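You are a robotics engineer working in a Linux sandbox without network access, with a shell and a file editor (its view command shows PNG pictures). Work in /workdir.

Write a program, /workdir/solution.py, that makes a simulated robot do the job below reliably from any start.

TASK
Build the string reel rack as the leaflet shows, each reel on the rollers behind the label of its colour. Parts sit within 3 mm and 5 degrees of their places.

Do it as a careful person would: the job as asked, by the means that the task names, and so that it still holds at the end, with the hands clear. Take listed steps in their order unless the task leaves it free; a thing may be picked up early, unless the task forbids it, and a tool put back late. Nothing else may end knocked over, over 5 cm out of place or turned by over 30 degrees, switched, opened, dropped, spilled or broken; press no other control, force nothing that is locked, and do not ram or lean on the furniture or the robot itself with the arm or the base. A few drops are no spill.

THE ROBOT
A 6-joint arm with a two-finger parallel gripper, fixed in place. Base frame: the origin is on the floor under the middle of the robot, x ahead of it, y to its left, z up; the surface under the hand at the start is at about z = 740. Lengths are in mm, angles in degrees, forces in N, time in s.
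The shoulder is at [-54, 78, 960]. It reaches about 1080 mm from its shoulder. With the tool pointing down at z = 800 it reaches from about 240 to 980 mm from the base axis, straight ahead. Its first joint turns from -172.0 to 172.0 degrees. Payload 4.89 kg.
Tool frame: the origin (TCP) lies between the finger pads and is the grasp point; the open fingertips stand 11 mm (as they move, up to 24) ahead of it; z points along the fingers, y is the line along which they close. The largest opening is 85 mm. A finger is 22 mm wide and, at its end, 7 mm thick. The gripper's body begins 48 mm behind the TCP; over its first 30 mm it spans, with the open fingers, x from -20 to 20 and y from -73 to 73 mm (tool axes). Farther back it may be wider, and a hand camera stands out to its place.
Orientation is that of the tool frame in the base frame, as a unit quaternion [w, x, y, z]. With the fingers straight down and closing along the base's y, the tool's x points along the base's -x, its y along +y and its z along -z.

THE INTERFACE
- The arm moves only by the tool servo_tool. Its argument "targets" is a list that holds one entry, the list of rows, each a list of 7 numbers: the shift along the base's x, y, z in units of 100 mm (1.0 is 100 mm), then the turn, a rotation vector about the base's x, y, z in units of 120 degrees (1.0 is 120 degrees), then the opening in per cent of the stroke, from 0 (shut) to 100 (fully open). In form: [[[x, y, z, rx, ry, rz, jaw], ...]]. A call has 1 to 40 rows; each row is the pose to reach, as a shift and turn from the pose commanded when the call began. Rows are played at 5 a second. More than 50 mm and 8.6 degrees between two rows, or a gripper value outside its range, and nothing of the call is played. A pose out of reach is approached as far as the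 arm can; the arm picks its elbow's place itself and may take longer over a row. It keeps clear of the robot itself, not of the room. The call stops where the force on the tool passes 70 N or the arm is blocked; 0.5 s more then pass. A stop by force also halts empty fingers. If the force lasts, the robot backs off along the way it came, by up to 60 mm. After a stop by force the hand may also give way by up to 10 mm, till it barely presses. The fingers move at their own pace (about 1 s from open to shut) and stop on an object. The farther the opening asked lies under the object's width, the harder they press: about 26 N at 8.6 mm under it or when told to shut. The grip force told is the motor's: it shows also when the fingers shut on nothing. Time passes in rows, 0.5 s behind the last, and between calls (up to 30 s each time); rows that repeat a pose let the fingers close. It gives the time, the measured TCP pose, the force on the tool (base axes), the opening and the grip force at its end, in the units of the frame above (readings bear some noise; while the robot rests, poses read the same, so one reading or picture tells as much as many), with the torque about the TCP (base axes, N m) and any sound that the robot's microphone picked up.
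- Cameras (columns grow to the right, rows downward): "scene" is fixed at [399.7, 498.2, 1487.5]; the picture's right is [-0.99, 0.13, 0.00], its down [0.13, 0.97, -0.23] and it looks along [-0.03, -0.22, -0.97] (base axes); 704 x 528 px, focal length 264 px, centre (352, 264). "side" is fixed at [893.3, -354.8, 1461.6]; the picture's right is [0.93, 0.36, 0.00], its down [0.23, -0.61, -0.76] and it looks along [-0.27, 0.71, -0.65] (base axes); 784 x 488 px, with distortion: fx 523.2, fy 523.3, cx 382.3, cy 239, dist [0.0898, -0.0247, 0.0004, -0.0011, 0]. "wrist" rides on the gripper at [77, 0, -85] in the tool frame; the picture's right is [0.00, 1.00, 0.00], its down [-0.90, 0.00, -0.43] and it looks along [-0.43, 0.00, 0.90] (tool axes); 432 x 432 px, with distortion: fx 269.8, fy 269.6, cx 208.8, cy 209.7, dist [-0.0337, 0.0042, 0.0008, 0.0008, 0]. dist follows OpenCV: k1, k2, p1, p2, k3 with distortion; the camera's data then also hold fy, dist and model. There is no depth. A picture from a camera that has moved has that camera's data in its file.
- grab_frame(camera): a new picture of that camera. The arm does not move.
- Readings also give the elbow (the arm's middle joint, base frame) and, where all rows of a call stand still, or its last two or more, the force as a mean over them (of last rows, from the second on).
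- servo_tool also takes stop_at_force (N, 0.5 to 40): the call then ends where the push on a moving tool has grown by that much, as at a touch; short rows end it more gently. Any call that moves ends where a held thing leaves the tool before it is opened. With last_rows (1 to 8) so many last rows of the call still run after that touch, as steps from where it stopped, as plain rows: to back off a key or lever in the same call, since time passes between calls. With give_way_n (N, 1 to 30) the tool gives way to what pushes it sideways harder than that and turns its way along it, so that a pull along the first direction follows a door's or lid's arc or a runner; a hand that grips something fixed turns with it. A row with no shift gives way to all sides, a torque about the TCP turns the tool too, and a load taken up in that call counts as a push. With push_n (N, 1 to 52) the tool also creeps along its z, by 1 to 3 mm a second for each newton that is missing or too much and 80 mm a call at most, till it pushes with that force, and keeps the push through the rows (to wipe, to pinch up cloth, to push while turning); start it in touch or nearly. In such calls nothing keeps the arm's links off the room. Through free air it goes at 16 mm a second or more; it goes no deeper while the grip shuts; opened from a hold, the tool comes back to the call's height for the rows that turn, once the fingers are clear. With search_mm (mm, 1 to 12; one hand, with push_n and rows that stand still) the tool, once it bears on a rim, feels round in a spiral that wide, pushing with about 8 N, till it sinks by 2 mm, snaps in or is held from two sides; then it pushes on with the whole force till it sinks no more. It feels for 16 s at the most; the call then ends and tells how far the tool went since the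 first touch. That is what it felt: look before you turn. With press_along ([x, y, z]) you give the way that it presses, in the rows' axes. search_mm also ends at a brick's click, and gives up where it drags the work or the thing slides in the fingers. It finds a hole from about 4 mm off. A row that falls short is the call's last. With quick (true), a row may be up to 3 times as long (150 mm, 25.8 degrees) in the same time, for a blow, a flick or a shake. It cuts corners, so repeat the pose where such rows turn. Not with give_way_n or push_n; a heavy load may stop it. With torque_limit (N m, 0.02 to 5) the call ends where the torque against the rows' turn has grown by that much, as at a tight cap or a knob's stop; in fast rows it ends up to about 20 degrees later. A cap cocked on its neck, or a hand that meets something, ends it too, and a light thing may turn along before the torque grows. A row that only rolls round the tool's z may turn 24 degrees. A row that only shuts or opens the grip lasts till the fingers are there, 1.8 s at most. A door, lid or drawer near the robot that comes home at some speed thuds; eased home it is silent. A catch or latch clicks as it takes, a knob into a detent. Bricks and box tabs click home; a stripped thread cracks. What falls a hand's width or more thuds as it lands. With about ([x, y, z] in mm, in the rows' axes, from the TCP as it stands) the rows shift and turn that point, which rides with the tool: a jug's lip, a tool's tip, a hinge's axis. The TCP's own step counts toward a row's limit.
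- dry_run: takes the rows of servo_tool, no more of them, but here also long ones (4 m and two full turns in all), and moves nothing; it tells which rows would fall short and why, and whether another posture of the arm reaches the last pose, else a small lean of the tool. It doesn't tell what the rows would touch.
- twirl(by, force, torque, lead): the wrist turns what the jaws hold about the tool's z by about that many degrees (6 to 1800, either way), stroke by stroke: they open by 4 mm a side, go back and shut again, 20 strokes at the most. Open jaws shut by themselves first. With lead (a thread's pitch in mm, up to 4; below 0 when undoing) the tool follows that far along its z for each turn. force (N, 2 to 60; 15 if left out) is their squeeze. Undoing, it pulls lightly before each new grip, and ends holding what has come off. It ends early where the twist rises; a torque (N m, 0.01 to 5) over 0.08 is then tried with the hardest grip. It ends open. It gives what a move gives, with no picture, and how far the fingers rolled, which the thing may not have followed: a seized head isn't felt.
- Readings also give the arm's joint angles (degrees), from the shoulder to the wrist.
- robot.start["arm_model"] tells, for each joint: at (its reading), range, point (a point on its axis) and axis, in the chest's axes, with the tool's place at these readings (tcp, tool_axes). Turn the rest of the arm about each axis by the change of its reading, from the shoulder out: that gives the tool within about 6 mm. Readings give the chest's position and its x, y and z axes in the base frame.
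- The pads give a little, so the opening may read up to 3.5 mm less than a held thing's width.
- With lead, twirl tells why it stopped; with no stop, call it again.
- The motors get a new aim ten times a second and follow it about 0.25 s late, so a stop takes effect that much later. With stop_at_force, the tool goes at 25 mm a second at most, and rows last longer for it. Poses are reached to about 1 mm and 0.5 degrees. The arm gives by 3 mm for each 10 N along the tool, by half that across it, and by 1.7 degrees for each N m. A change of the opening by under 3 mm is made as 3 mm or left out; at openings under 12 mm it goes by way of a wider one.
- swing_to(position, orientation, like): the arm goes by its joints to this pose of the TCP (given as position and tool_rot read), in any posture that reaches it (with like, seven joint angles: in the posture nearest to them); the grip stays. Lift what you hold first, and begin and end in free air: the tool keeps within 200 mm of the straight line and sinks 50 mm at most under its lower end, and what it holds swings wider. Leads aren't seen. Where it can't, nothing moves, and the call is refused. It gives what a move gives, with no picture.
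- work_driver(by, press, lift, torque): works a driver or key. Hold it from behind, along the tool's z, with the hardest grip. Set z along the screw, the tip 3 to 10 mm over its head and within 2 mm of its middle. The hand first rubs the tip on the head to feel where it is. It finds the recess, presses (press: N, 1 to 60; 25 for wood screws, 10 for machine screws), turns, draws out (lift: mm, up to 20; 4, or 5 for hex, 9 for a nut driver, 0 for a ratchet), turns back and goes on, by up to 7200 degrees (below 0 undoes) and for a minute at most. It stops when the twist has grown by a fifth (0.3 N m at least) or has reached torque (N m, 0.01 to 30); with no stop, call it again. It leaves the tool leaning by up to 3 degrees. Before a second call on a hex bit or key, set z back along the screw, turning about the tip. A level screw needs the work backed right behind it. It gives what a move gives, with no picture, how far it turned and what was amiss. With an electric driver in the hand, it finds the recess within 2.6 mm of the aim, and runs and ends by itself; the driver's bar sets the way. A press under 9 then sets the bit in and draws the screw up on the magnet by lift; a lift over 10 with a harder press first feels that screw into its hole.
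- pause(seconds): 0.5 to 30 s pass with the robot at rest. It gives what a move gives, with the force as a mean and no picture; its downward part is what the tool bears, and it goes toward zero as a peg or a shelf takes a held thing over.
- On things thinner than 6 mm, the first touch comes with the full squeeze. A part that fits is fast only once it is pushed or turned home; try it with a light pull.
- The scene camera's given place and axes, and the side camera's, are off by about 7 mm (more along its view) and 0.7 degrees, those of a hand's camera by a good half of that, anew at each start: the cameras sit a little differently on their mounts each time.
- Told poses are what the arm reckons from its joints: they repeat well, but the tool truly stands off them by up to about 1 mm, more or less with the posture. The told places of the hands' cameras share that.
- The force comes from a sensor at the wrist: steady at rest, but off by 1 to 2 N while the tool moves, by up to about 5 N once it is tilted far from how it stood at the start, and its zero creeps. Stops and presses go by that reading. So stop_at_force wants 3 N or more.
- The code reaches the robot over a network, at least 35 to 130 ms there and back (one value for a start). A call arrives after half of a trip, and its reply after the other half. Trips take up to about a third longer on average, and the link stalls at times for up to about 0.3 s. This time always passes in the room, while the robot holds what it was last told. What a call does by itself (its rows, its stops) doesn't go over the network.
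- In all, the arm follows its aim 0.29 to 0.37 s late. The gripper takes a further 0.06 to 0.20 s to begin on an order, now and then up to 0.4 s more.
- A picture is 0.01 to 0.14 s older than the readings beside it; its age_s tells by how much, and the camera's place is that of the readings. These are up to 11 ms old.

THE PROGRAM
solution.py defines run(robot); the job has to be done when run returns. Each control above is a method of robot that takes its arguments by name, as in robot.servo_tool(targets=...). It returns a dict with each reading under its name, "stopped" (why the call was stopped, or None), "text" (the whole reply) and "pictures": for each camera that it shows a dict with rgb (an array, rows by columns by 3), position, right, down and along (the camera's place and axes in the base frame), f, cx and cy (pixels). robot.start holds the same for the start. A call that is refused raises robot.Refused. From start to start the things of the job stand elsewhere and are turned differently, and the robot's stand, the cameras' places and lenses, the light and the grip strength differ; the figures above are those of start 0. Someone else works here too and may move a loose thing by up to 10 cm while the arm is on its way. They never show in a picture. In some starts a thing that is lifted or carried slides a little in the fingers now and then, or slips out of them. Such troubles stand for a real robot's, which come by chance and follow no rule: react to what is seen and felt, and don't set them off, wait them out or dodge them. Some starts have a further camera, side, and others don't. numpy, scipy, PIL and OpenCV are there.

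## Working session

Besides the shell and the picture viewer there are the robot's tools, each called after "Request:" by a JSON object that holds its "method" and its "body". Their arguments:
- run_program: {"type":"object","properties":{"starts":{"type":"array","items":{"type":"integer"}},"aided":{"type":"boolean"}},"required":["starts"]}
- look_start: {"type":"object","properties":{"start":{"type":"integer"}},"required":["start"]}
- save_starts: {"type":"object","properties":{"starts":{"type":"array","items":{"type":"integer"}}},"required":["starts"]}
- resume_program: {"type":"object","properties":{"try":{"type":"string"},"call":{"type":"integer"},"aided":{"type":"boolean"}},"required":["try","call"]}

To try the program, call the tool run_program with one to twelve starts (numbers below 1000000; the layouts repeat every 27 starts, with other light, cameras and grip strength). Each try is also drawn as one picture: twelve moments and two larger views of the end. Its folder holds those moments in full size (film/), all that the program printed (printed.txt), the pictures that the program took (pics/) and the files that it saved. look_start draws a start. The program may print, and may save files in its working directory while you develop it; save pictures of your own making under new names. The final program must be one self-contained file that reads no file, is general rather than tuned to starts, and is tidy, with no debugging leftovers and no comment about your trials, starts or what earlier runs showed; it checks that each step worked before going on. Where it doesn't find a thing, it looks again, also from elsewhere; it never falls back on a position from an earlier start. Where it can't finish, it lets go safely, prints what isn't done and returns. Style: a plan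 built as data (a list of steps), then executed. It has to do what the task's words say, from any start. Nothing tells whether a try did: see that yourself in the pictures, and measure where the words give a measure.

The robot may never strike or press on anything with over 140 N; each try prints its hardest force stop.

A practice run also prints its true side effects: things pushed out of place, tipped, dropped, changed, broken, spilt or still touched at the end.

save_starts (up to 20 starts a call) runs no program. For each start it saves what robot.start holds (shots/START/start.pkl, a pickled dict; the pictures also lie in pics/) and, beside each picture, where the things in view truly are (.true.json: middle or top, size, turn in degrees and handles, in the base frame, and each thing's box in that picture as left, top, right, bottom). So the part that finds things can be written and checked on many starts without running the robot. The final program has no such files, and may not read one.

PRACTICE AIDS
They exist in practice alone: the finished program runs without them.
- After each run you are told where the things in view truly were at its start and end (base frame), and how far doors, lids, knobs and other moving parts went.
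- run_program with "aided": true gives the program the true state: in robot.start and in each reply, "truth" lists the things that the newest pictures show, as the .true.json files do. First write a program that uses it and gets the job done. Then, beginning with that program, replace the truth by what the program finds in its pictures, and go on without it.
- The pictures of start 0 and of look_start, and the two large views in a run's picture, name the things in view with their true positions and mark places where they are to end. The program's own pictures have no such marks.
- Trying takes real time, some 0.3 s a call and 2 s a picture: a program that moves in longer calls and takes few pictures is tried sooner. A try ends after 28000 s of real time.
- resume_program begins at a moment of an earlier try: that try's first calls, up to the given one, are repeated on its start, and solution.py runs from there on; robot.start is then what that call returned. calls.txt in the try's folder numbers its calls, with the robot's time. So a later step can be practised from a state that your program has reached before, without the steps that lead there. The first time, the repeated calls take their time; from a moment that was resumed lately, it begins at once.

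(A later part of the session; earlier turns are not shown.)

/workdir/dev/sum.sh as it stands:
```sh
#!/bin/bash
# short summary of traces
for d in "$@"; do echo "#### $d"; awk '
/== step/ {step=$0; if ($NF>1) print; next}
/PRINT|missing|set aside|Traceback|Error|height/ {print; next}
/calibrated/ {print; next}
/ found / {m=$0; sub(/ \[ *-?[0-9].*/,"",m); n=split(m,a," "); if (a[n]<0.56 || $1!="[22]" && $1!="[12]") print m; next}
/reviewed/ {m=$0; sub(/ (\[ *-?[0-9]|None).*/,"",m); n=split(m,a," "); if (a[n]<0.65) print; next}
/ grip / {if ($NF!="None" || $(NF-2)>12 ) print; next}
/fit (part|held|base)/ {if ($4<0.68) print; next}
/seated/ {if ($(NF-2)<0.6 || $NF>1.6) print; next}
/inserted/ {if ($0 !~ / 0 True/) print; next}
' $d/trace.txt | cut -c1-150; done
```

Request:
{"method": "run_program", "body": {"starts": [999,1009,1015,1017,1018,1019,1020,1021,1022,1023,1024,1025]}}

```text
start 999: the program ran to its end; ended at 453 s after 242 calls; force stops 0; side effects: none; picture: runs/015_start999/film.png
truly, at the start (base frame, mm): reel rack base middle [667.0, 343.0, 763.0], turned -48.0 degrees; black divider middle [405.0, 644.0, 778.0], turned 76.0 degrees; black divider middle [381.0, 744.0, 770.0], turned 128.0 degrees; black divider middle [502.0, 655.0, 778.0], turned 36.0 degrees; black divider middle [600.0, 666.0, 770.0], turned 20.0 degrees; steel roller middle [339.0, 453.0, 758.0], turned -135.0 degrees; yellow upright middle [545.0, 499.0, 841.0], turned -45.0 degrees; steel roller middle [378.0, 491.0, 758.0], turned -135.0 degrees; yellow upright middle [595.0, 548.0, 841.0], turned -45.0 degrees; wooden top bar middle [419.0, 532.0, 763.0], turned -45.0 degrees; teal string reel middle [867.0, 132.0, 808.0], turned -135.0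 degrees; orange string reel middle [916.0, 82.0, 808.0], turned -135.0 degrees; purple string reel middle [820.0, 184.0, 808.0], turned -135.0 degrees
truly, at the end (base frame, mm): reel rack base middle [667.0, 343.0, 763.0], turned -48.0 degrees; black divider middle [657.0, 371.0, 780.0], turned 132.0 degrees; black divider middle [621.0, 411.0, 780.0], turned 132.0 degrees; black divider middle [729.0, 291.0, 780.0], turned -48.0 degrees; black divider middle [693.0, 331.0, 780.0], turned -48.0 degrees; steel roller middle [650.0, 326.0, 800.0], turned -138.0 degrees; yellow upright middle [597.0, 437.0, 855.0], turned -112.0 degrees; steel roller middle [701.0, 374.0, 800.0], turned -138.0 degrees; yellow upright middle [753.0, 265.0, 855.0], turned 34.0 degrees; wooden top bar middle [675.0, 351.0, 937.0], turned -48.0 degrees; teal string reel middle [639.0, 391.0, 855.0], turned -138.0 degrees; orange string reel middle [675.0, 351.0, 855.0], turned -138.0 degrees; purple string reel middle [711.0, 311.0, 856.0], turned -138.0 degrees
The rack is built.
real 1460 cpu 123

start 1009: the program ran to its end; ended at 468 s after 250 calls; force stops 0; side effects: none; picture: runs/015_start1009/film.png
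truly, at the start (base frame, mm): reel rack base middle [674.0, 328.0, 763.0], turned 145.0 degrees; black divider middle [474.0, 769.0, 778.0], turned -64.0 degrees; black divider middle [601.0, 709.0, 770.0], turned 51.0 degrees; black divider middle [444.0, 684.0, 778.0], turned 130.0 degrees; black divider middle [540.0, 614.0, 778.0], turned -47.0 degrees; steel roller middle [345.0, 503.0, 758.0], turned -137.0 degrees; yellow upright middle [552.0, 543.0, 841.0], turned -47.0 degrees; steel roller middle [385.0, 541.0, 758.0], turned -137.0 degrees; yellow upright middle [603.0, 591.0, 841.0], turned -47.0 degrees; wooden top bar middle [427.0, 581.0, 763.0], turned -47.0 degrees; teal string reel middle [902.0, 167.0, 808.0], turned -135.0 degrees; orange string reel middle [952.0, 118.0, 808.0], turned -135.0 degrees; purple string reel middle [856.0, 219.0, 808.0], turned -135.0 degrees
truly, at the end (base frame, mm): reel rack base middle [674.0, 328.0, 763.0], turned 145.0 degrees; black divider middle [690.0, 304.0, 780.0], turned -35.0 degrees; black divider middle [646.0, 335.0, 780.0], turned -35.0 degrees; black divider middle [735.0, 274.0, 780.0], turned 145.0 degrees; black divider middle [601.0, 366.0, 780.0], turned -34.0 degrees; steel roller middle [688.0, 349.0, 800.0], turned 56.0 degrees; yellow upright middle [572.0, 385.0, 855.0], turned -101.0 degrees; steel roller middle [649.0, 290.0, 800.0], turned 55.0 degrees; yellow upright middle [763.0, 253.0, 855.0], turned 46.0 degrees; wooden top bar middle [668.0, 319.0, 937.0], turned 145.0 degrees; teal string reel middle [712.0, 289.0, 856.0], turned -125.0 degrees; orange string reel middle [668.0, 320.0, 855.0], turned -125.0 degrees; purple string reel middle [624.0, 350.0, 856.0],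 turned -125.0 degrees
The rack is built.
real 1346 cpu 73

start 1015: the program ran to its end; ended at 476 s after 248 calls; force stops 0; side effects: none; picture: runs/015_start1015/film.png
truly, at the start (base frame, mm): reel rack base middle [575.0, 361.0, 763.0], turned -108.0 degrees; black divider middle [255.0, 796.0, 770.0], turned -137.0 degrees; black divider middle [370.0, 891.0, 770.0], turned 136.0 degrees; black divider middle [452.0, 733.0, 778.0], turned 102.0 degrees; black divider middle [481.0, 652.0, 778.0], turned -46.0 degrees; steel roller middle [289.0, 537.0, 758.0], turned -136.0 degrees; yellow upright middle [495.0, 581.0, 841.0], turned -46.0 degrees; steel roller middle [328.0, 576.0, 758.0], turned -136.0 degrees; yellow upright middle [545.0, 630.0, 841.0], turned -46.0 degrees; wooden top bar middle [369.0, 616.0, 763.0], turned -46.0 degrees; teal string reel middle [796.0, 202.0, 808.0], turned -135.0 degrees; orange string reel middle [846.0, 153.0, 808.0], turned -135.0 degrees; purple string reel middle [750.0, 255.0, 808.0], turned -135.0 degrees
truly, at the end (base frame, mm): reel rack base middle [575.0, 361.0, 763.0], turned -108.0 degrees; black divider middle [593.0, 384.0, 780.0], turned 72.0 degrees; black divider middle [561.0, 281.0, 780.0], turned 72.0 degrees; black divider middle [610.0, 435.0, 780.0], turned 72.0 degrees; black divider middle [577.0, 332.0, 780.0], turned -108.0 degrees; steel roller middle [552.0, 368.0, 800.0], turned 163.0 degrees; yellow upright middle [620.0, 468.0, 855.0], turned -176.0 degrees; steel roller middle [619.0, 347.0, 800.0], turned 163.0 degrees; yellow upright middle [550.0, 247.0, 855.0], turned -24.0 degrees; wooden top bar middle [586.0, 358.0, 937.0], turned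 -108.0 degrees; teal string reel middle [602.0, 409.0, 855.0], turned 163.0 degrees; orange string reel middle [586.0, 359.0, 855.0], turned 163.0 degrees; purple string reel middle [569.0, 307.0, 856.0], turned 163.0 degrees
The rack is built.
real 1522 cpu 129

start 1017: the program ran to its end; ended at 473 s after 252 calls; force stops 0; side effects: none; picture: runs/015_start1017/film.png
truly, at the start (base frame, mm): reel rack base middle [715.0, 235.0, 763.0], turned -43.0 degrees; black divider middle [464.0, 550.0, 778.0], turned 86.0 degrees; black divider middle [459.0, 710.0, 770.0], turned 95.0 degrees; black divider middle [620.0, 561.0, 770.0], turned 55.0 degrees; black divider middle [566.0, 463.0, 778.0], turned -45.0 degrees; steel roller middle [375.0, 347.0, 758.0], turned -135.0 degrees; yellow upright middle [581.0, 392.0, 841.0], turned -45.0 degrees; steel roller middle [414.0, 385.0, 758.0], turned -135.0 degrees; yellow upright middle [630.0, 442.0, 841.0], turned -45.0 degrees; wooden top bar middle [455.0, 426.0, 763.0], turned -45.0 degrees; teal string reel middle [902.0, 25.0, 808.0], turned -135.0 degrees; orange string reel middle [952.0, -24.0, 808.0], turned -135.0 degrees; purple string reel middle [856.0, 78.0, 808.0], turned -135.0 degrees; rack parts board middle [465.0, 437.0, 754.0], turned -45.0 degrees; reel board middle [904.0, 27.0, 771.0], turned -45.0 degrees
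truly, at the end (base frame, mm): reel rack base middle [715.0, 235.0, 763.0], turned -43.0 degrees; black divider middle [664.0, 299.0, 780.0], turned 137.0 degrees; black divider middle [703.0, 262.0, 780.0], turned 137.0 degrees; black divider middle [782.0, 188.0, 780.0], turned 136.0 degrees; black divider middle [742.0, 225.0, 780.0], turned -43.0 degrees; steel roller middle [699.0, 217.0, 800.0], turned -133.0 degrees; yellow upright middle [639.0, 323.0, 855.0], turned -96.0 degrees; steel roller middle [747.0, 269.0, 800.0], turned -133.0 degrees; yellow upright middle [807.0, 163.0, 855.0], turned 43.0 degrees; wooden top bar middle [722.0, 244.0, 937.0], turned -43.0 degrees; teal string reel middle [684.0, 281.0, 856.0], turned -133.0 degrees; orange string reel middle [723.0, 244.0, 855.0], turned -133.0 degrees; purple string reel middle [762.0, 206.0, 856.0], turned -133.0 degrees
The rack is built.
real 1467 cpu 118

start 1018: the program ran to its end; ended at 447 s after 232 calls; force stops 0; side effects: none; picture: runs/015_start1018/film.png
truly, at the start (base frame, mm): reel rack base middle [529.0, 279.0, 763.0], turned -140.0 degrees; black divider middle [309.0, 775.0, 770.0], turned 0.0 degrees; black divider middle [447.0, 748.0, 770.0], turned 179.0 degrees; black divider middle [421.0, 609.0, 778.0], turned -45.0 degrees; black divider middle [499.0, 599.0, 778.0], turned -58.0 degrees; steel roller middle [269.0, 453.0, 758.0], turned -135.0 degrees; yellow upright middle [474.0, 499.0, 841.0], turned -45.0 degrees; steel roller middle [308.0, 491.0, 758.0], turned -135.0 degrees; yellow upright middle [524.0, 548.0, 841.0], turned -45.0 degrees; wooden top bar middle [349.0, 532.0, 763.0], turned -45.0 degrees; teal string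 reel middle [796.0, 132.0, 808.0], turned -135.0 degrees; orange string reel middle [846.0, 82.0, 808.0], turned -135.0 degrees; purple string reel middle [750.0, 184.0, 808.0], turned -135.0 degrees
truly, at the end (base frame, mm): reel rack base middle [529.0, 279.0, 763.0], turned -140.0 degrees; black divider middle [515.0, 253.0, 780.0], turned 40.0 degrees; black divider middle [598.0, 322.0, 780.0], turned -140.0 degrees; black divider middle [557.0, 288.0, 780.0], turned -140.0 degrees; black divider middle [473.0, 218.0, 780.0], turned 40.0 degrees; steel roller middle [513.0, 297.0, 800.0], turned 130.0 degrees; yellow upright middle [447.0, 196.0, 855.0], turned -55.0 degrees; steel roller middle [558.0, 243.0, 800.0], turned 130.0 degrees; yellow upright middle [625.0, 344.0, 855.0], turned 151.0 degrees; wooden top bar middle [536.0, 271.0, 937.0], turned -140.0 degrees; teal string reel middle [578.0, 305.0, 856.0], turned 130.0 degrees; orange string reel middle [535.0, 269.0, 856.0], turned -50.0 degrees; purple string reel middle [494.0, 235.0, 856.0], turned -50.0 degrees
The rack is built.
real 1271 cpu 72

start 1019: the program ran to its end; ended at 467 s after 242 calls; force stops 0; side effects: none; picture: runs/015_start1019/film.png
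truly, at the start (base frame, mm): reel rack base middle [687.0, 306.0, 763.0], turned 49.0 degrees; black divider middle [432.0, 690.0, 778.0], turned -14.0 degrees; black divider middle [428.0, 829.0, 770.0], turned -36.0 degrees; black divider middle [520.0, 650.0, 778.0], turned 136.0 degrees; black divider middle [535.0, 575.0, 778.0], turned -40.0 degrees; steel roller middle [354.0, 442.0, 758.0], turned -130.0 degrees; yellow upright middle [555.0, 506.0, 841.0], turned -40.0 degrees; steel roller middle [389.0, 485.0, 758.0], turned -130.0 degrees; yellow upright middle [600.0, 559.0, 841.0], turned -40.0 degrees; wooden top bar middle [427.0, 529.0, 763.0], turned -40.0 degrees; teal string reel middle [867.0, 132.0, 808.0], turned -135.0 degrees; orange string reel middle [916.0, 82.0, 808.0], turned -135.0 degrees; purple string reel middle [820.0, 184.0, 808.0], turned -135.0 degrees
truly, at the end (base frame, mm): reel rack base middle [687.0, 306.0, 763.0], turned 49.0 degrees; black divider middle [661.0, 293.0, 780.0], turned -131.0 degrees; black divider middle [697.0, 334.0, 780.0], turned -131.0 degrees; black divider middle [626.0, 252.0, 780.0], turned 49.0 degrees; black divider middle [732.0, 375.0, 780.0], turned -131.0 degrees; steel roller middle [705.0, 290.0, 800.0], turned -41.0 degrees; yellow upright middle [754.0, 401.0, 855.0], turned 166.0 degrees; steel roller middle [652.0, 336.0, 800.0], turned -41.0 degrees; yellow upright middle [604.0, 225.0, 855.0], turned -40.0 degrees; wooden top bar middle [679.0, 313.0, 937.0], turned 49.0 degrees; teal string reel middle [644.0, 273.0, 856.0], turned 139.0 degrees; orange string reel middle [679.0, 313.0, 856.0], turned 139.0 degrees; purple string reel middle [714.0, 354.0, 856.0], turned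 139.0 degrees
The rack is built.
real 1314 cpu 77

start 1020: the program ran to its end; ended at 502 s after 261 calls; force stops 0; side effects: none; picture: runs/015_start1020/film.png
truly, at the start (base frame, mm): reel rack base middle [640.0, 331.0, 763.0], turned -105.0 degrees; black divider middle [338.0, 746.0, 770.0], turned -99.0 degrees; black divider middle [576.0, 686.0, 770.0], turned 36.0 degrees; black divider middle [528.0, 593.0, 778.0], turned 112.0 degrees; black divider middle [484.0, 651.0, 778.0], turned 133.0 degrees; steel roller middle [339.0, 453.0, 758.0], turned -135.0 degrees; yellow upright middle [545.0, 499.0, 841.0], turned -45.0 degrees; steel roller middle [378.0, 492.0, 758.0], turned -135.0 degrees; yellow upright middle [595.0, 548.0, 841.0], turned -45.0 degrees; wooden top bar middle [419.0, 533.0, 763.0], turned -45.0 degrees; teal string reel middle [867.0, 132.0, 808.0], turned -135.0 degrees; orange string reel middle [916.0, 82.0, 808.0], turned -135.0 degrees; purple string reel middle [820.0, 184.0, 808.0], turned -135.0 degrees
truly, at the end (base frame, mm): reel rack base middle [640.0, 331.0, 763.0], turned -105.0 degrees; black divider middle [629.0, 250.0, 780.0], turned 75.0 degrees; black divider middle [644.0, 302.0, 780.0], turned 75.0 degrees; black divider middle [658.0, 354.0, 780.0], turned 75.0 degrees; black divider middle [672.0, 406.0, 780.0], turned 75.0 degrees; steel roller middle [617.0, 338.0, 800.0], turned -15.0 degrees; yellow upright middle [620.0, 216.0, 855.0], turned -24.0 degrees; steel roller middle [685.0, 319.0, 800.0], turned -15.0 degrees; yellow upright middle [681.0, 440.0, 855.0], turned -174.0 degrees; wooden top bar middle [651.0, 328.0, 937.0], turned 75.0 degrees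; teal string reel middle [665.0, 381.0, 856.0], turned 165.0 degrees; orange string reel middle [651.0, 329.0, 856.0], turned 165.0 degrees; purple string reel middle [636.0, 276.0, 856.0], turned 165.0 degrees
The rack is built.
real 1587 cpu 115

start 1021: the program ran to its end; ended at 572 s after 285 calls; force stops 0; side effects: none; picture: runs/015_start1021/film.png
truly, at the start (base frame, mm): reel rack base middle [610.0, 214.0, 763.0], turned 58.0 degrees; black divider middle [363.0, 529.0, 778.0], turned 37.0 degrees; black divider middle [435.0, 598.0, 778.0], turned 108.0 degrees; black divider middle [492.0, 466.0, 778.0], turned -29.0 degrees; black divider middle [391.0, 717.0, 770.0], turned -25.0 degrees; steel roller middle [315.0, 339.0, 758.0], turned -131.0 degrees; yellow upright middle [518.0, 398.0, 841.0], turned -41.0 degrees; steel roller middle [351.0, 381.0, 758.0], turned -131.0 degrees; yellow upright middle [564.0, 451.0, 841.0], turned -41.0 degrees; wooden top bar middle [390.0, 424.0, 763.0], turned -41.0 degrees; teal string reel middle [832.0, 25.0, 808.0], turned -135.0 degrees; orange string reel middle [881.0, -24.0, 808.0], turned -135.0 degrees; purple string reel middle [785.0, 78.0, 808.0], turned -135.0 degrees; rack parts board middle [400.0, 435.0, 754.0], turned -41.0 degrees
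truly, at the end (base frame, mm): reel rack base middle [610.0, 214.0, 763.0], turned 58.0 degrees; black divider middle [616.0, 243.0, 780.0], turned -122.0 degrees; black divider middle [587.0, 197.0, 780.0], turned 58.0 degrees; black divider middle [645.0, 288.0, 780.0], turned -122.0 degrees; black divider middle [558.0, 151.0, 780.0], turned -122.0 degrees; steel roller middle [631.0, 202.0, 800.0], turned -32.0 degrees; yellow upright middle [663.0, 318.0, 855.0], turned 176.0 degrees; steel roller middle [572.0, 239.0, 800.0], turned -32.0 degrees; yellow upright middle [539.0, 122.0, 855.0], turned -36.0 degrees; wooden top bar middle [601.0, 219.0, 937.0], turned 58.0 degrees; teal string reel middle [572.0, 174.0, 856.0], turned 148.0 degrees; orange string reel middle [601.0, 220.0, 856.0], turned 148.0 degrees; purple string reel middle [630.0, 266.0, 856.0], turned 148.0 degrees
divider into slot 1: stopped in row 5: the held thing left the tool
divider into slot 3: stopped in row 7: the held thing left the tool
The rack is built.
real 1704 cpu 132

start 1022: the program ran to its end; ended at 467 s after 241 calls; force stops 0; side effects: none; picture: runs/015_start1022/film.png
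truly, at the start (base frame, mm): reel rack base middle [499.0, 326.0, 763.0], turned -42.0 degrees; black divider middle [176.0, 734.0, 770.0], turned -28.0 degrees; black divider middle [351.0, 687.0, 778.0], turned 128.0 degrees; black divider middle [351.0, 617.0, 778.0], turned -43.0 degrees; black divider middle [392.0, 579.0, 778.0], turned -43.0 degrees; steel roller middle [204.0, 456.0, 758.0], turned -133.0 degrees; yellow upright middle [409.0, 508.0, 841.0], turned -43.0 degrees; steel roller middle [242.0, 496.0, 758.0], turned -133.0 degrees; yellow upright middle [457.0, 559.0, 841.0], turned -43.0 degrees; wooden top bar middle [282.0, 538.0, 763.0], turned -43.0 degrees; teal string reel middle [725.0, 132.0, 808.0], turned -135.0 degrees; orange string reel middle [775.0, 82.0, 808.0], turned -135.0 degrees; purple string reel middle [679.0, 184.0, 808.0], turned -135.0 degrees; rack parts board middle [292.0, 549.0, 754.0], turned -43.0 degrees; reel rack leaflet middle [728.0, 447.0, 873.0], turned -35.0 degrees
truly, at the end (base frame, mm): reel rack base middle [499.0, 326.0, 763.0], turned -42.0 degrees; black divider middle [567.0, 280.0, 780.0], turned -42.0 degrees; black divider middle [486.0, 352.0, 780.0], turned 138.0 degrees; black divider middle [445.0, 388.0, 780.0], turned -42.0 degrees; black divider middle [526.0, 316.0, 780.0], turned -42.0 degrees; steel roller middle [483.0, 308.0, 800.0], turned 48.0 degrees; yellow upright middle [420.0, 412.0, 855.0], turned -108.0 degrees; steel roller middle [530.0, 360.0, 800.0], turned 48.0 degrees; yellow upright middle [593.0, 257.0, 855.0], turned 30.0 degrees; wooden top bar middle [507.0, 334.0, 937.0], turned 138.0 degrees; teal string reel middle [465.0, 371.0, 856.0], turned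 -132.0 degrees; orange string reel middle [506.0, 334.0, 856.0], turned -132.0 degrees; purple string reel middle [546.0, 298.0, 856.0], turned -132.0 degrees
The rack is built.
real 1247 cpu 72

start 1023: the program ran to its end; ended at 466 s after 235 calls; force stops 0; side effects: none; picture: runs/015_start1023/film.png
truly, at the start (base frame, mm): reel rack base middle [512.0, 157.0, 763.0], turned -35.0 degrees; black divider middle [411.0, 637.0, 770.0], turned -117.0 degrees; black divider middle [350.0, 539.0, 778.0], turned -45.0 degrees; black divider middle [318.0, 730.0, 770.0], turned -159.0 degrees; black divider middle [435.0, 491.0, 778.0], turned -1.0 degrees; steel roller middle [239.0, 342.0, 758.0], turned -135.0 degrees; yellow upright middle [444.0, 389.0, 841.0], turned -45.0 degrees; steel roller middle [277.0, 381.0, 758.0], turned -135.0 degrees; yellow upright middle [494.0, 439.0, 841.0], turned -45.0 degrees; wooden top bar middle [318.0, 422.0, 763.0], turned -45.0 degrees; teal string reel middle [761.0, 25.0, 808.0], turned -135.0 degrees; orange string reel middle [810.0, -24.0, 808.0], turned -135.0 degrees; purple string reel middle [714.0, 78.0, 808.0], turned -135.0 degrees; rack parts board middle [329.0, 433.0, 754.0], turned -45.0 degrees
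truly, at the end (base frame, mm): reel rack base middle [512.0, 157.0, 763.0], turned -35.0 degrees; black divider middle [541.0, 150.0, 780.0], turned -35.0 degrees; black divider middle [452.0, 213.0, 780.0], turned -35.0 degrees; black divider middle [497.0, 182.0, 780.0], turned 145.0 degrees; black divider middle [585.0, 119.0, 780.0], turned 145.0 degrees; steel roller middle [498.0, 138.0, 800.0], turned -125.0 degrees; yellow upright middle [423.0, 233.0, 855.0], turned -100.0 degrees; steel roller middle [539.0, 195.0, 800.0], turned -125.0 degrees; yellow upright middle [613.0, 100.0, 855.0], turned 46.0 degrees; wooden top bar middle [518.0, 166.0, 937.0], turned -35.0 degrees; teal string reel middle [475.0, 198.0, 856.0], turned -125.0 degrees; orange string reel middle [519.0, 167.0, 856.0], turned -125.0 degrees; purple string reel middle [563.0, 135.0, 856.0], turned -125.0 degrees
The rack is built.
real 1501 cpu 123

start 1024: the program ran to its end; ended at 589 s after 329 calls; force stops 0; side effects: none; picture: runs/015_start1024/film.png
truly, at the start (base frame, mm): reel rack base middle [619.0, 241.0, 763.0], turned -123.0 degrees; black divider middle [412.0, 617.0, 778.0], turned -45.0 degrees; black divider middle [496.0, 549.0, 778.0], turned 50.0 degrees; black divider middle [575.0, 623.0, 770.0], turned 83.0 degrees; black divider middle [351.0, 679.0, 770.0], turned -164.0 degrees; steel roller middle [339.0, 382.0, 758.0], turned -135.0 degrees; yellow upright middle [545.0, 428.0, 841.0], turned -45.0 degrees; steel roller middle [378.0, 421.0, 758.0], turned -135.0 degrees; yellow upright middle [595.0, 477.0, 841.0], turned -45.0 degrees; wooden top bar middle [419.0, 462.0, 763.0], turned -45.0 degrees; teal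 string reel middle [867.0, 61.0, 808.0], turned -135.0 degrees; orange string reel middle [916.0, 11.0, 808.0], turned -135.0 degrees; purple string reel middle [820.0, 113.0, 808.0], turned -135.0 degrees; rack parts board middle [430.0, 472.0, 754.0], turned -45.0 degrees
truly, at the end (base frame, mm): reel rack base middle [619.0, 241.0, 763.0], turned -123.0 degrees; black divider middle [673.0, 303.0, 780.0], turned -123.0 degrees; black divider middle [584.0, 168.0, 780.0], turned 57.0 degrees; black divider middle [643.0, 258.0, 780.0], turned 56.0 degrees; black divider middle [613.0, 213.0, 780.0], turned 57.0 degrees; steel roller middle [599.0, 256.0, 800.0], turned -34.0 degrees; yellow upright middle [565.0, 139.0, 855.0], turned -38.0 degrees; steel roller middle [658.0, 217.0, 800.0], turned -33.0 degrees; yellow upright middle [692.0, 332.0, 855.0], turned 172.0 degrees; wooden top bar middle [629.0, 235.0, 937.0], turned 57.0 degrees; teal string reel middle [658.0, 281.0, 856.0], turned 146.0 degrees; orange string reel middle [629.0, 237.0, 856.0], turned 146.0 degrees; purple string reel middle [598.0, 191.0, 856.0], turned 146.0 degrees
divider into slot 4: the base is not where it was
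The rack is built.
real 1664 cpu 86

start 1025: the program ran to its end; ended at 451 s after 236 calls; force stops 0; side effects: none; picture: runs/015_start1025/film.png
truly, at the start (base frame, mm): reel rack base middle [669.0, 332.0, 763.0], turned 52.0 degrees; black divider middle [392.0, 772.0, 770.0], turned 0.0 degrees; black divider middle [461.0, 650.0, 778.0], turned -44.0 degrees; black divider middle [498.0, 578.0, 778.0], turned -71.0 degrees; black divider middle [531.0, 718.0, 770.0], turned 46.0 degrees; steel roller middle [350.0, 453.0, 758.0], turned -134.0 degrees; yellow upright middle [556.0, 501.0, 841.0], turned -44.0 degrees; steel roller middle [389.0, 492.0, 758.0], turned -134.0 degrees; yellow upright middle [605.0, 551.0, 841.0], turned -44.0 degrees; wooden top bar middle [429.0, 534.0, 763.0], turned -44.0 degrees; teal string reel middle [841.0, 160.0, 808.0], turned -143.0 degrees; orange string reel middle [883.0, 104.0, 808.0], turned -143.0 degrees; purple string reel middle [802.0, 219.0, 808.0], turned -143.0 degrees; reel board middle [842.0, 161.0, 771.0], turned -53.0 degrees
truly, at the end (base frame, mm): reel rack base middle [669.0, 332.0, 763.0], turned 52.0 degrees; black divider middle [677.0, 360.0, 780.0], turned -128.0 degrees; black divider middle [611.0, 275.0, 780.0], turned -128.0 degrees; black divider middle [644.0, 317.0, 780.0], turned -128.0 degrees; black divider middle [710.0, 403.0, 780.0], turned -128.0 degrees; steel roller middle [688.0, 317.0, 800.0], turned -38.0 degrees; yellow upright middle [731.0, 430.0, 855.0], turned 165.0 degrees; steel roller middle [632.0, 360.0, 800.0], turned -38.0 degrees; yellow upright middle [589.0, 247.0, 855.0], turned -46.0 degrees; wooden top bar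 middle [661.0, 339.0, 937.0], turned 52.0 degrees; teal string reel middle [627.0, 296.0, 856.0], turned 142.0 degrees; orange string reel middle [660.0, 339.0, 856.0], turned 142.0 degrees; purple string reel middle [693.0, 382.0, 856.0], turned 142.0 degrees
The rack is built.
real 1429 cpu 107
```

```bash
cd /workdir; ls; ls runs | tail -30; cat build.sh; wc -l src/*; cd runs; ../dev/sum.sh 015* 2>&1 | head -150
```

```text
build.sh
dev
pics
runs
shots
solution.py
src
start0
012_start11
012_start17
012_start3
012_start6
013_start1
013_start10
013_start12
013_start13
013_start14
013_start15
013_start2
013_start4
013_start5
013_start7
013_start8
013_start9
014_start10
014_start25
015_start1009
015_start1015
015_start1017
015_start1018
015_start1019
015_start1020
015_start1021
015_start1022
015_start1023
015_start1024
015_start1025
015_start999
#!/bin/bash
cd /workdir; cat src/*.py dev/hooks.py $1 > solution.py; cp solution.py dev/sol.py; python3 -c "import sys; sys.path.insert(0,'dev'); import sol"
  245 src/10_geometry.py
  165 src/20_kit.py
  201 src/30_vision.py
  180 src/40_finding.py
  143 src/50_arm.py
  110 src/60_grips.py
  204 src/70_scout.py
  338 src/80_build.py
 1586 total
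#### 015_start1009
[12] calibrated [0.94 0.73] [3.02 0.73 2.  ] [-0.17  0.11  0.09]
[24] calibrated [0.96 0.74] [ 2.42 -0.39  1.64] [-0.29  0.24  0.08]
[24] found top bar 0.75
[24] found divider 0.77
[24] found divider 0.93
[24] found divider 0.79
[24] found divider 0.68
[24] found roller 0.59
[24] found roller 0.56
[90] fit base 0.58 114 [ 0.37 -0.4  -0.  ] [ 0.   -0.    0.39]
[124] fit held 0.63 113 [0.8  0.73 2.45] [-0.04 -1.91 -0.15] centre [-2.22  0.27 18.41]
[249] found base 0.83
[249] PRINT The rack is built.
#### 015_start1015
[12] calibrated [0.96 0.74] [0.66 2.23 2.57] [ 0.2  -0.58 -0.24]
[24] calibrated [0.97 0.75] [-1.41  1.18  2.54] [ 0.09 -0.54 -0.12]
[24] found top bar 0.6
[24] found divider 0.79
[24] found divider 0.79
[24] found divider 0.74
[24] found divider 0.64
[24] found roller 0.6
[24] found roller 0.55
[94] fit held 0.6 85 [-0.27 -0.11 -0.18] [-0.03  0.   -0.09] centre [-1.72 -0.15 16.3 ]
[121] fit part 0.67 159 [-0.87  0.83  0.  ] [ 0.  -0.   0.4]
[128] fit held 0.67 112 [ 0.27 -0.2  -1.17] [-0.01  0.    0.04] centre [-3.51 -0.08 14.83]
[247] found base 0.79
[247] PRINT The rack is built.
#### 015_start1017
[12] found base 0.48
[12] calibrated [0.94 0.71] [ 0.43 -1.29 -8.23] [-0.03  0.04 -0.06]
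[24] calibrated [0.96 0.74] [ 2.14  0.95 -8.63] [ 0.2   0.07 -0.21]
[24] found top bar 0.74
[24] found divider 0.8
[24] found divider 0.93
[24] found divider 0.81
[24] found divider 0.85
[24] found roller 0.51
[24] missing roller 0.46
[30] found roller 0.67
[251] found base 0.76
[251] PRINT The rack is built.
#### 015_start1018
[12] found base 0.5
[12] calibrated [0.94 0.72] [-3.07  1.88  4.28] [-0.18  0.18  0.56]
[24] calibrated [0.96 0.74] [-3.82  2.29  4.38] [-0.05  0.31  0.56]
[24] found top bar 0.76
[24] found divider 0.81
[24] found divider 0.79
[24] found divider 0.8
[24] found divider 0.87
[24] found roller 0.63
[24] found roller 0.62
[56] grip divider [309.32 774.13 770.  ] [-4.6   0.   13.64] lean 20.0 30 None
[63] fit held 0.64 71 [ 0.1  -0.48  2.67] [-0.19  0.   -0.34] centre [ 0.53 -0.48 17.42]
[129] fit held 0.62 69 [-0.73 -0.33  0.26] [ 0.08 -0.   -0.25] centre [-0.51 -0.39 55.37]
[147] fit held 0.67 70 [ 0.93 -0.15 -1.28] [-0.04  0.    0.02] centre [ 0.04 -0.39 55.41]
[162] fit held 0.67 70 [-0.58 -0.28  2.49] [-0.   -0.   -0.17] centre [-0.82 -0.28 56.9 ]
[180] fit held 0.65 107 [-0.05 -0.31  3.92] [ 0.23 -0.38  0.  ] centre [-0.74 -0.48 62.51]
[231] found base 0.81
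[231] PRINT The rack is built.
#### 015_start1019
[12] calibrated [0.94 0.77] [ 3.95  4.05 -1.51] [ 0.   -0.27  0.13]
[24] calibrated [0.97 0.77] [ 1.05  5.12 -1.47] [ 0.03 -0.2   0.3 ]
[24] found top bar 0.77
[24] found divider 0.84
[24] found divider 0.75
[24] found divider 0.76
[24] found divider 0.74
[24] found roller 0.63
[24] found roller 0.57
[68] fit held 0.66 69 [-0.48 -0.11 -1.73] [-0.05 -0.   -0.06] centre [-0.93 -0.19 14.67]
[84] fit held 0.57 82 [-0.38 -0.33  1.71] [-0.07 -0.   -0.23] centre [-0.47 -0.33 16.35]
[241] found base 0.81
[241] PRINT The rack is built.
#### 015_start1020
[12] found base 0.25
[12] calibrated [0.96 0.76] [  3.67   0.65 -14.84] [ 0.2  -0.16  0.17]
[24] calibrated [0.98 0.76] [  1.95  -0.03 -14.62] [ 0.06 -0.12  0.28]
[24] found top bar 0.74
[24] found divider 0.86
[24] found divider 0.87
[24] found divider 0.69
[24] found divider 0.69
[24] found roller 0.59
[24] found roller 0.58
[81] height 9.99
[88] inserted divider 1 True before [ -0.11  -0.11 -17.22] after [ 0.12 -0.51  0.18] [-0.4 -0.3  0.7]
[260] found base 0.81
[260] PRINT The rack is built.
#### 015_start1021
[12] calibrated [0.95 0.76] [-1.18  4.95 -3.44] [ 0.15 -0.11  0.26]
[24] calibrated [0.97 0.74] [-1.06  3.53 -4.78] [-0.04  0.1   0.17]
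[24] found top bar 0.72
[24] found divider 0.84
[24] found divider 0.82
[24] found divider 0.81
[24] found divider 0.66
[24] found roller 0.57
[24] missing roller 0.46
[30] found roller 0.5
[38] PRINT divider into slot 1: stopped in row 5: the held thing left the tool
[47] found divider 0.84
[47] == step divider into slot 1 2
[56] fit held 0.65 74 [-0.51  0.46  3.39] [0.08 1.35 0.37] centre [-1.15  0.39 18.49]
[72] fit held 0.53 79 [ 0.75  0.21 -1.68] [ 0.08 -0.    0.12] centre [ 0.3   0.41 15.47]
[85] PRINT divider into slot 3: stopped in row 7: the held thing left the tool
[94] reviewed roller 0.56 [-0.94 -0.11 -0.  ]
[94] reviewed roller 0.41 [ 0.96  1.12 -0.  ]
[94] found divider 0.9
[94] found roller 0.56
[94] found roller 0.47
[94] == step divider into slot 3 2
[103] fit held 0.51 79 [-0.34  0.29 -0.11] [0.12 0.   0.17] centre [-0.87  0.31 15.87]
[120] fit held 0.66 67 [-0.43  0.23 -0.29] [0.09 0.   0.2 ] centre [-0.94  0.32 15.8 ]
[129] seated? divider into slot 4 0.54 136 0.59
[131] fit part 0.67 159 [-0.03 -0.03  0.01] [ 0.    0.   -0.17]
[136] fit held 0.5 85 [0.87 0.17 3.83] [-0.01 -0.    0.16] centre [-1.97  0.17 20.52]
[152] fit held 0.56 81 [-0.04  0.2   0.09] [-0.   -0.    0.28] centre [-2.82  0.19 16.86]
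[159] height 15.08
[165] inserted roller 1 True before [ -1.29   0.07 -24.88] after [ 0.1  -0.39 -1.82] [-0.9  0.7  1.9]
[193] fit held 0.57 71 [ 0.44  0.15 -2.04] [-0.02  0.    0.12] centre [-0.18  0.12 52.86]
[284] found base 0.8
[284] PRINT The rack is built.
#### 015_start1022
[12] calibrated [0.96 0.74] [ 1.51 -2.11 -6.98] [-0.47  0.19 -0.07]
[24] calibrated [0.97 0.75] [-0.11 -1.72 -6.79] [-0.49  0.26 -0.01]
[24] found top bar 0.78
[24] found divider 0.76
[24] found divider 0.8
[24] found divider 0.88
[24] found divider 0.84
[24] found roller 0.6
[24] found roller 0.56
[240] found base 0.86
[240] PRINT The rack is built.
#### 015_start1023
[12] calibrated [0.96 0.74] [-4.64 -0.27  4.02] [-0.04 -0.15  0.06]
[24] calibrated [0.97 0.74] [-2.9   0.95  4.21] [ 0.02  0.01 -0.14]
[24] found top bar 0.68
[24] found divider 0.78
[24] found divider 0.78
[24] found divider 0.81
[24] found divider 0.68
[24] found roller 0.67
[24] found roller 0.6
[234] found base 0.73
[234] PRINT The rack is built.
#### 015_start1024
```

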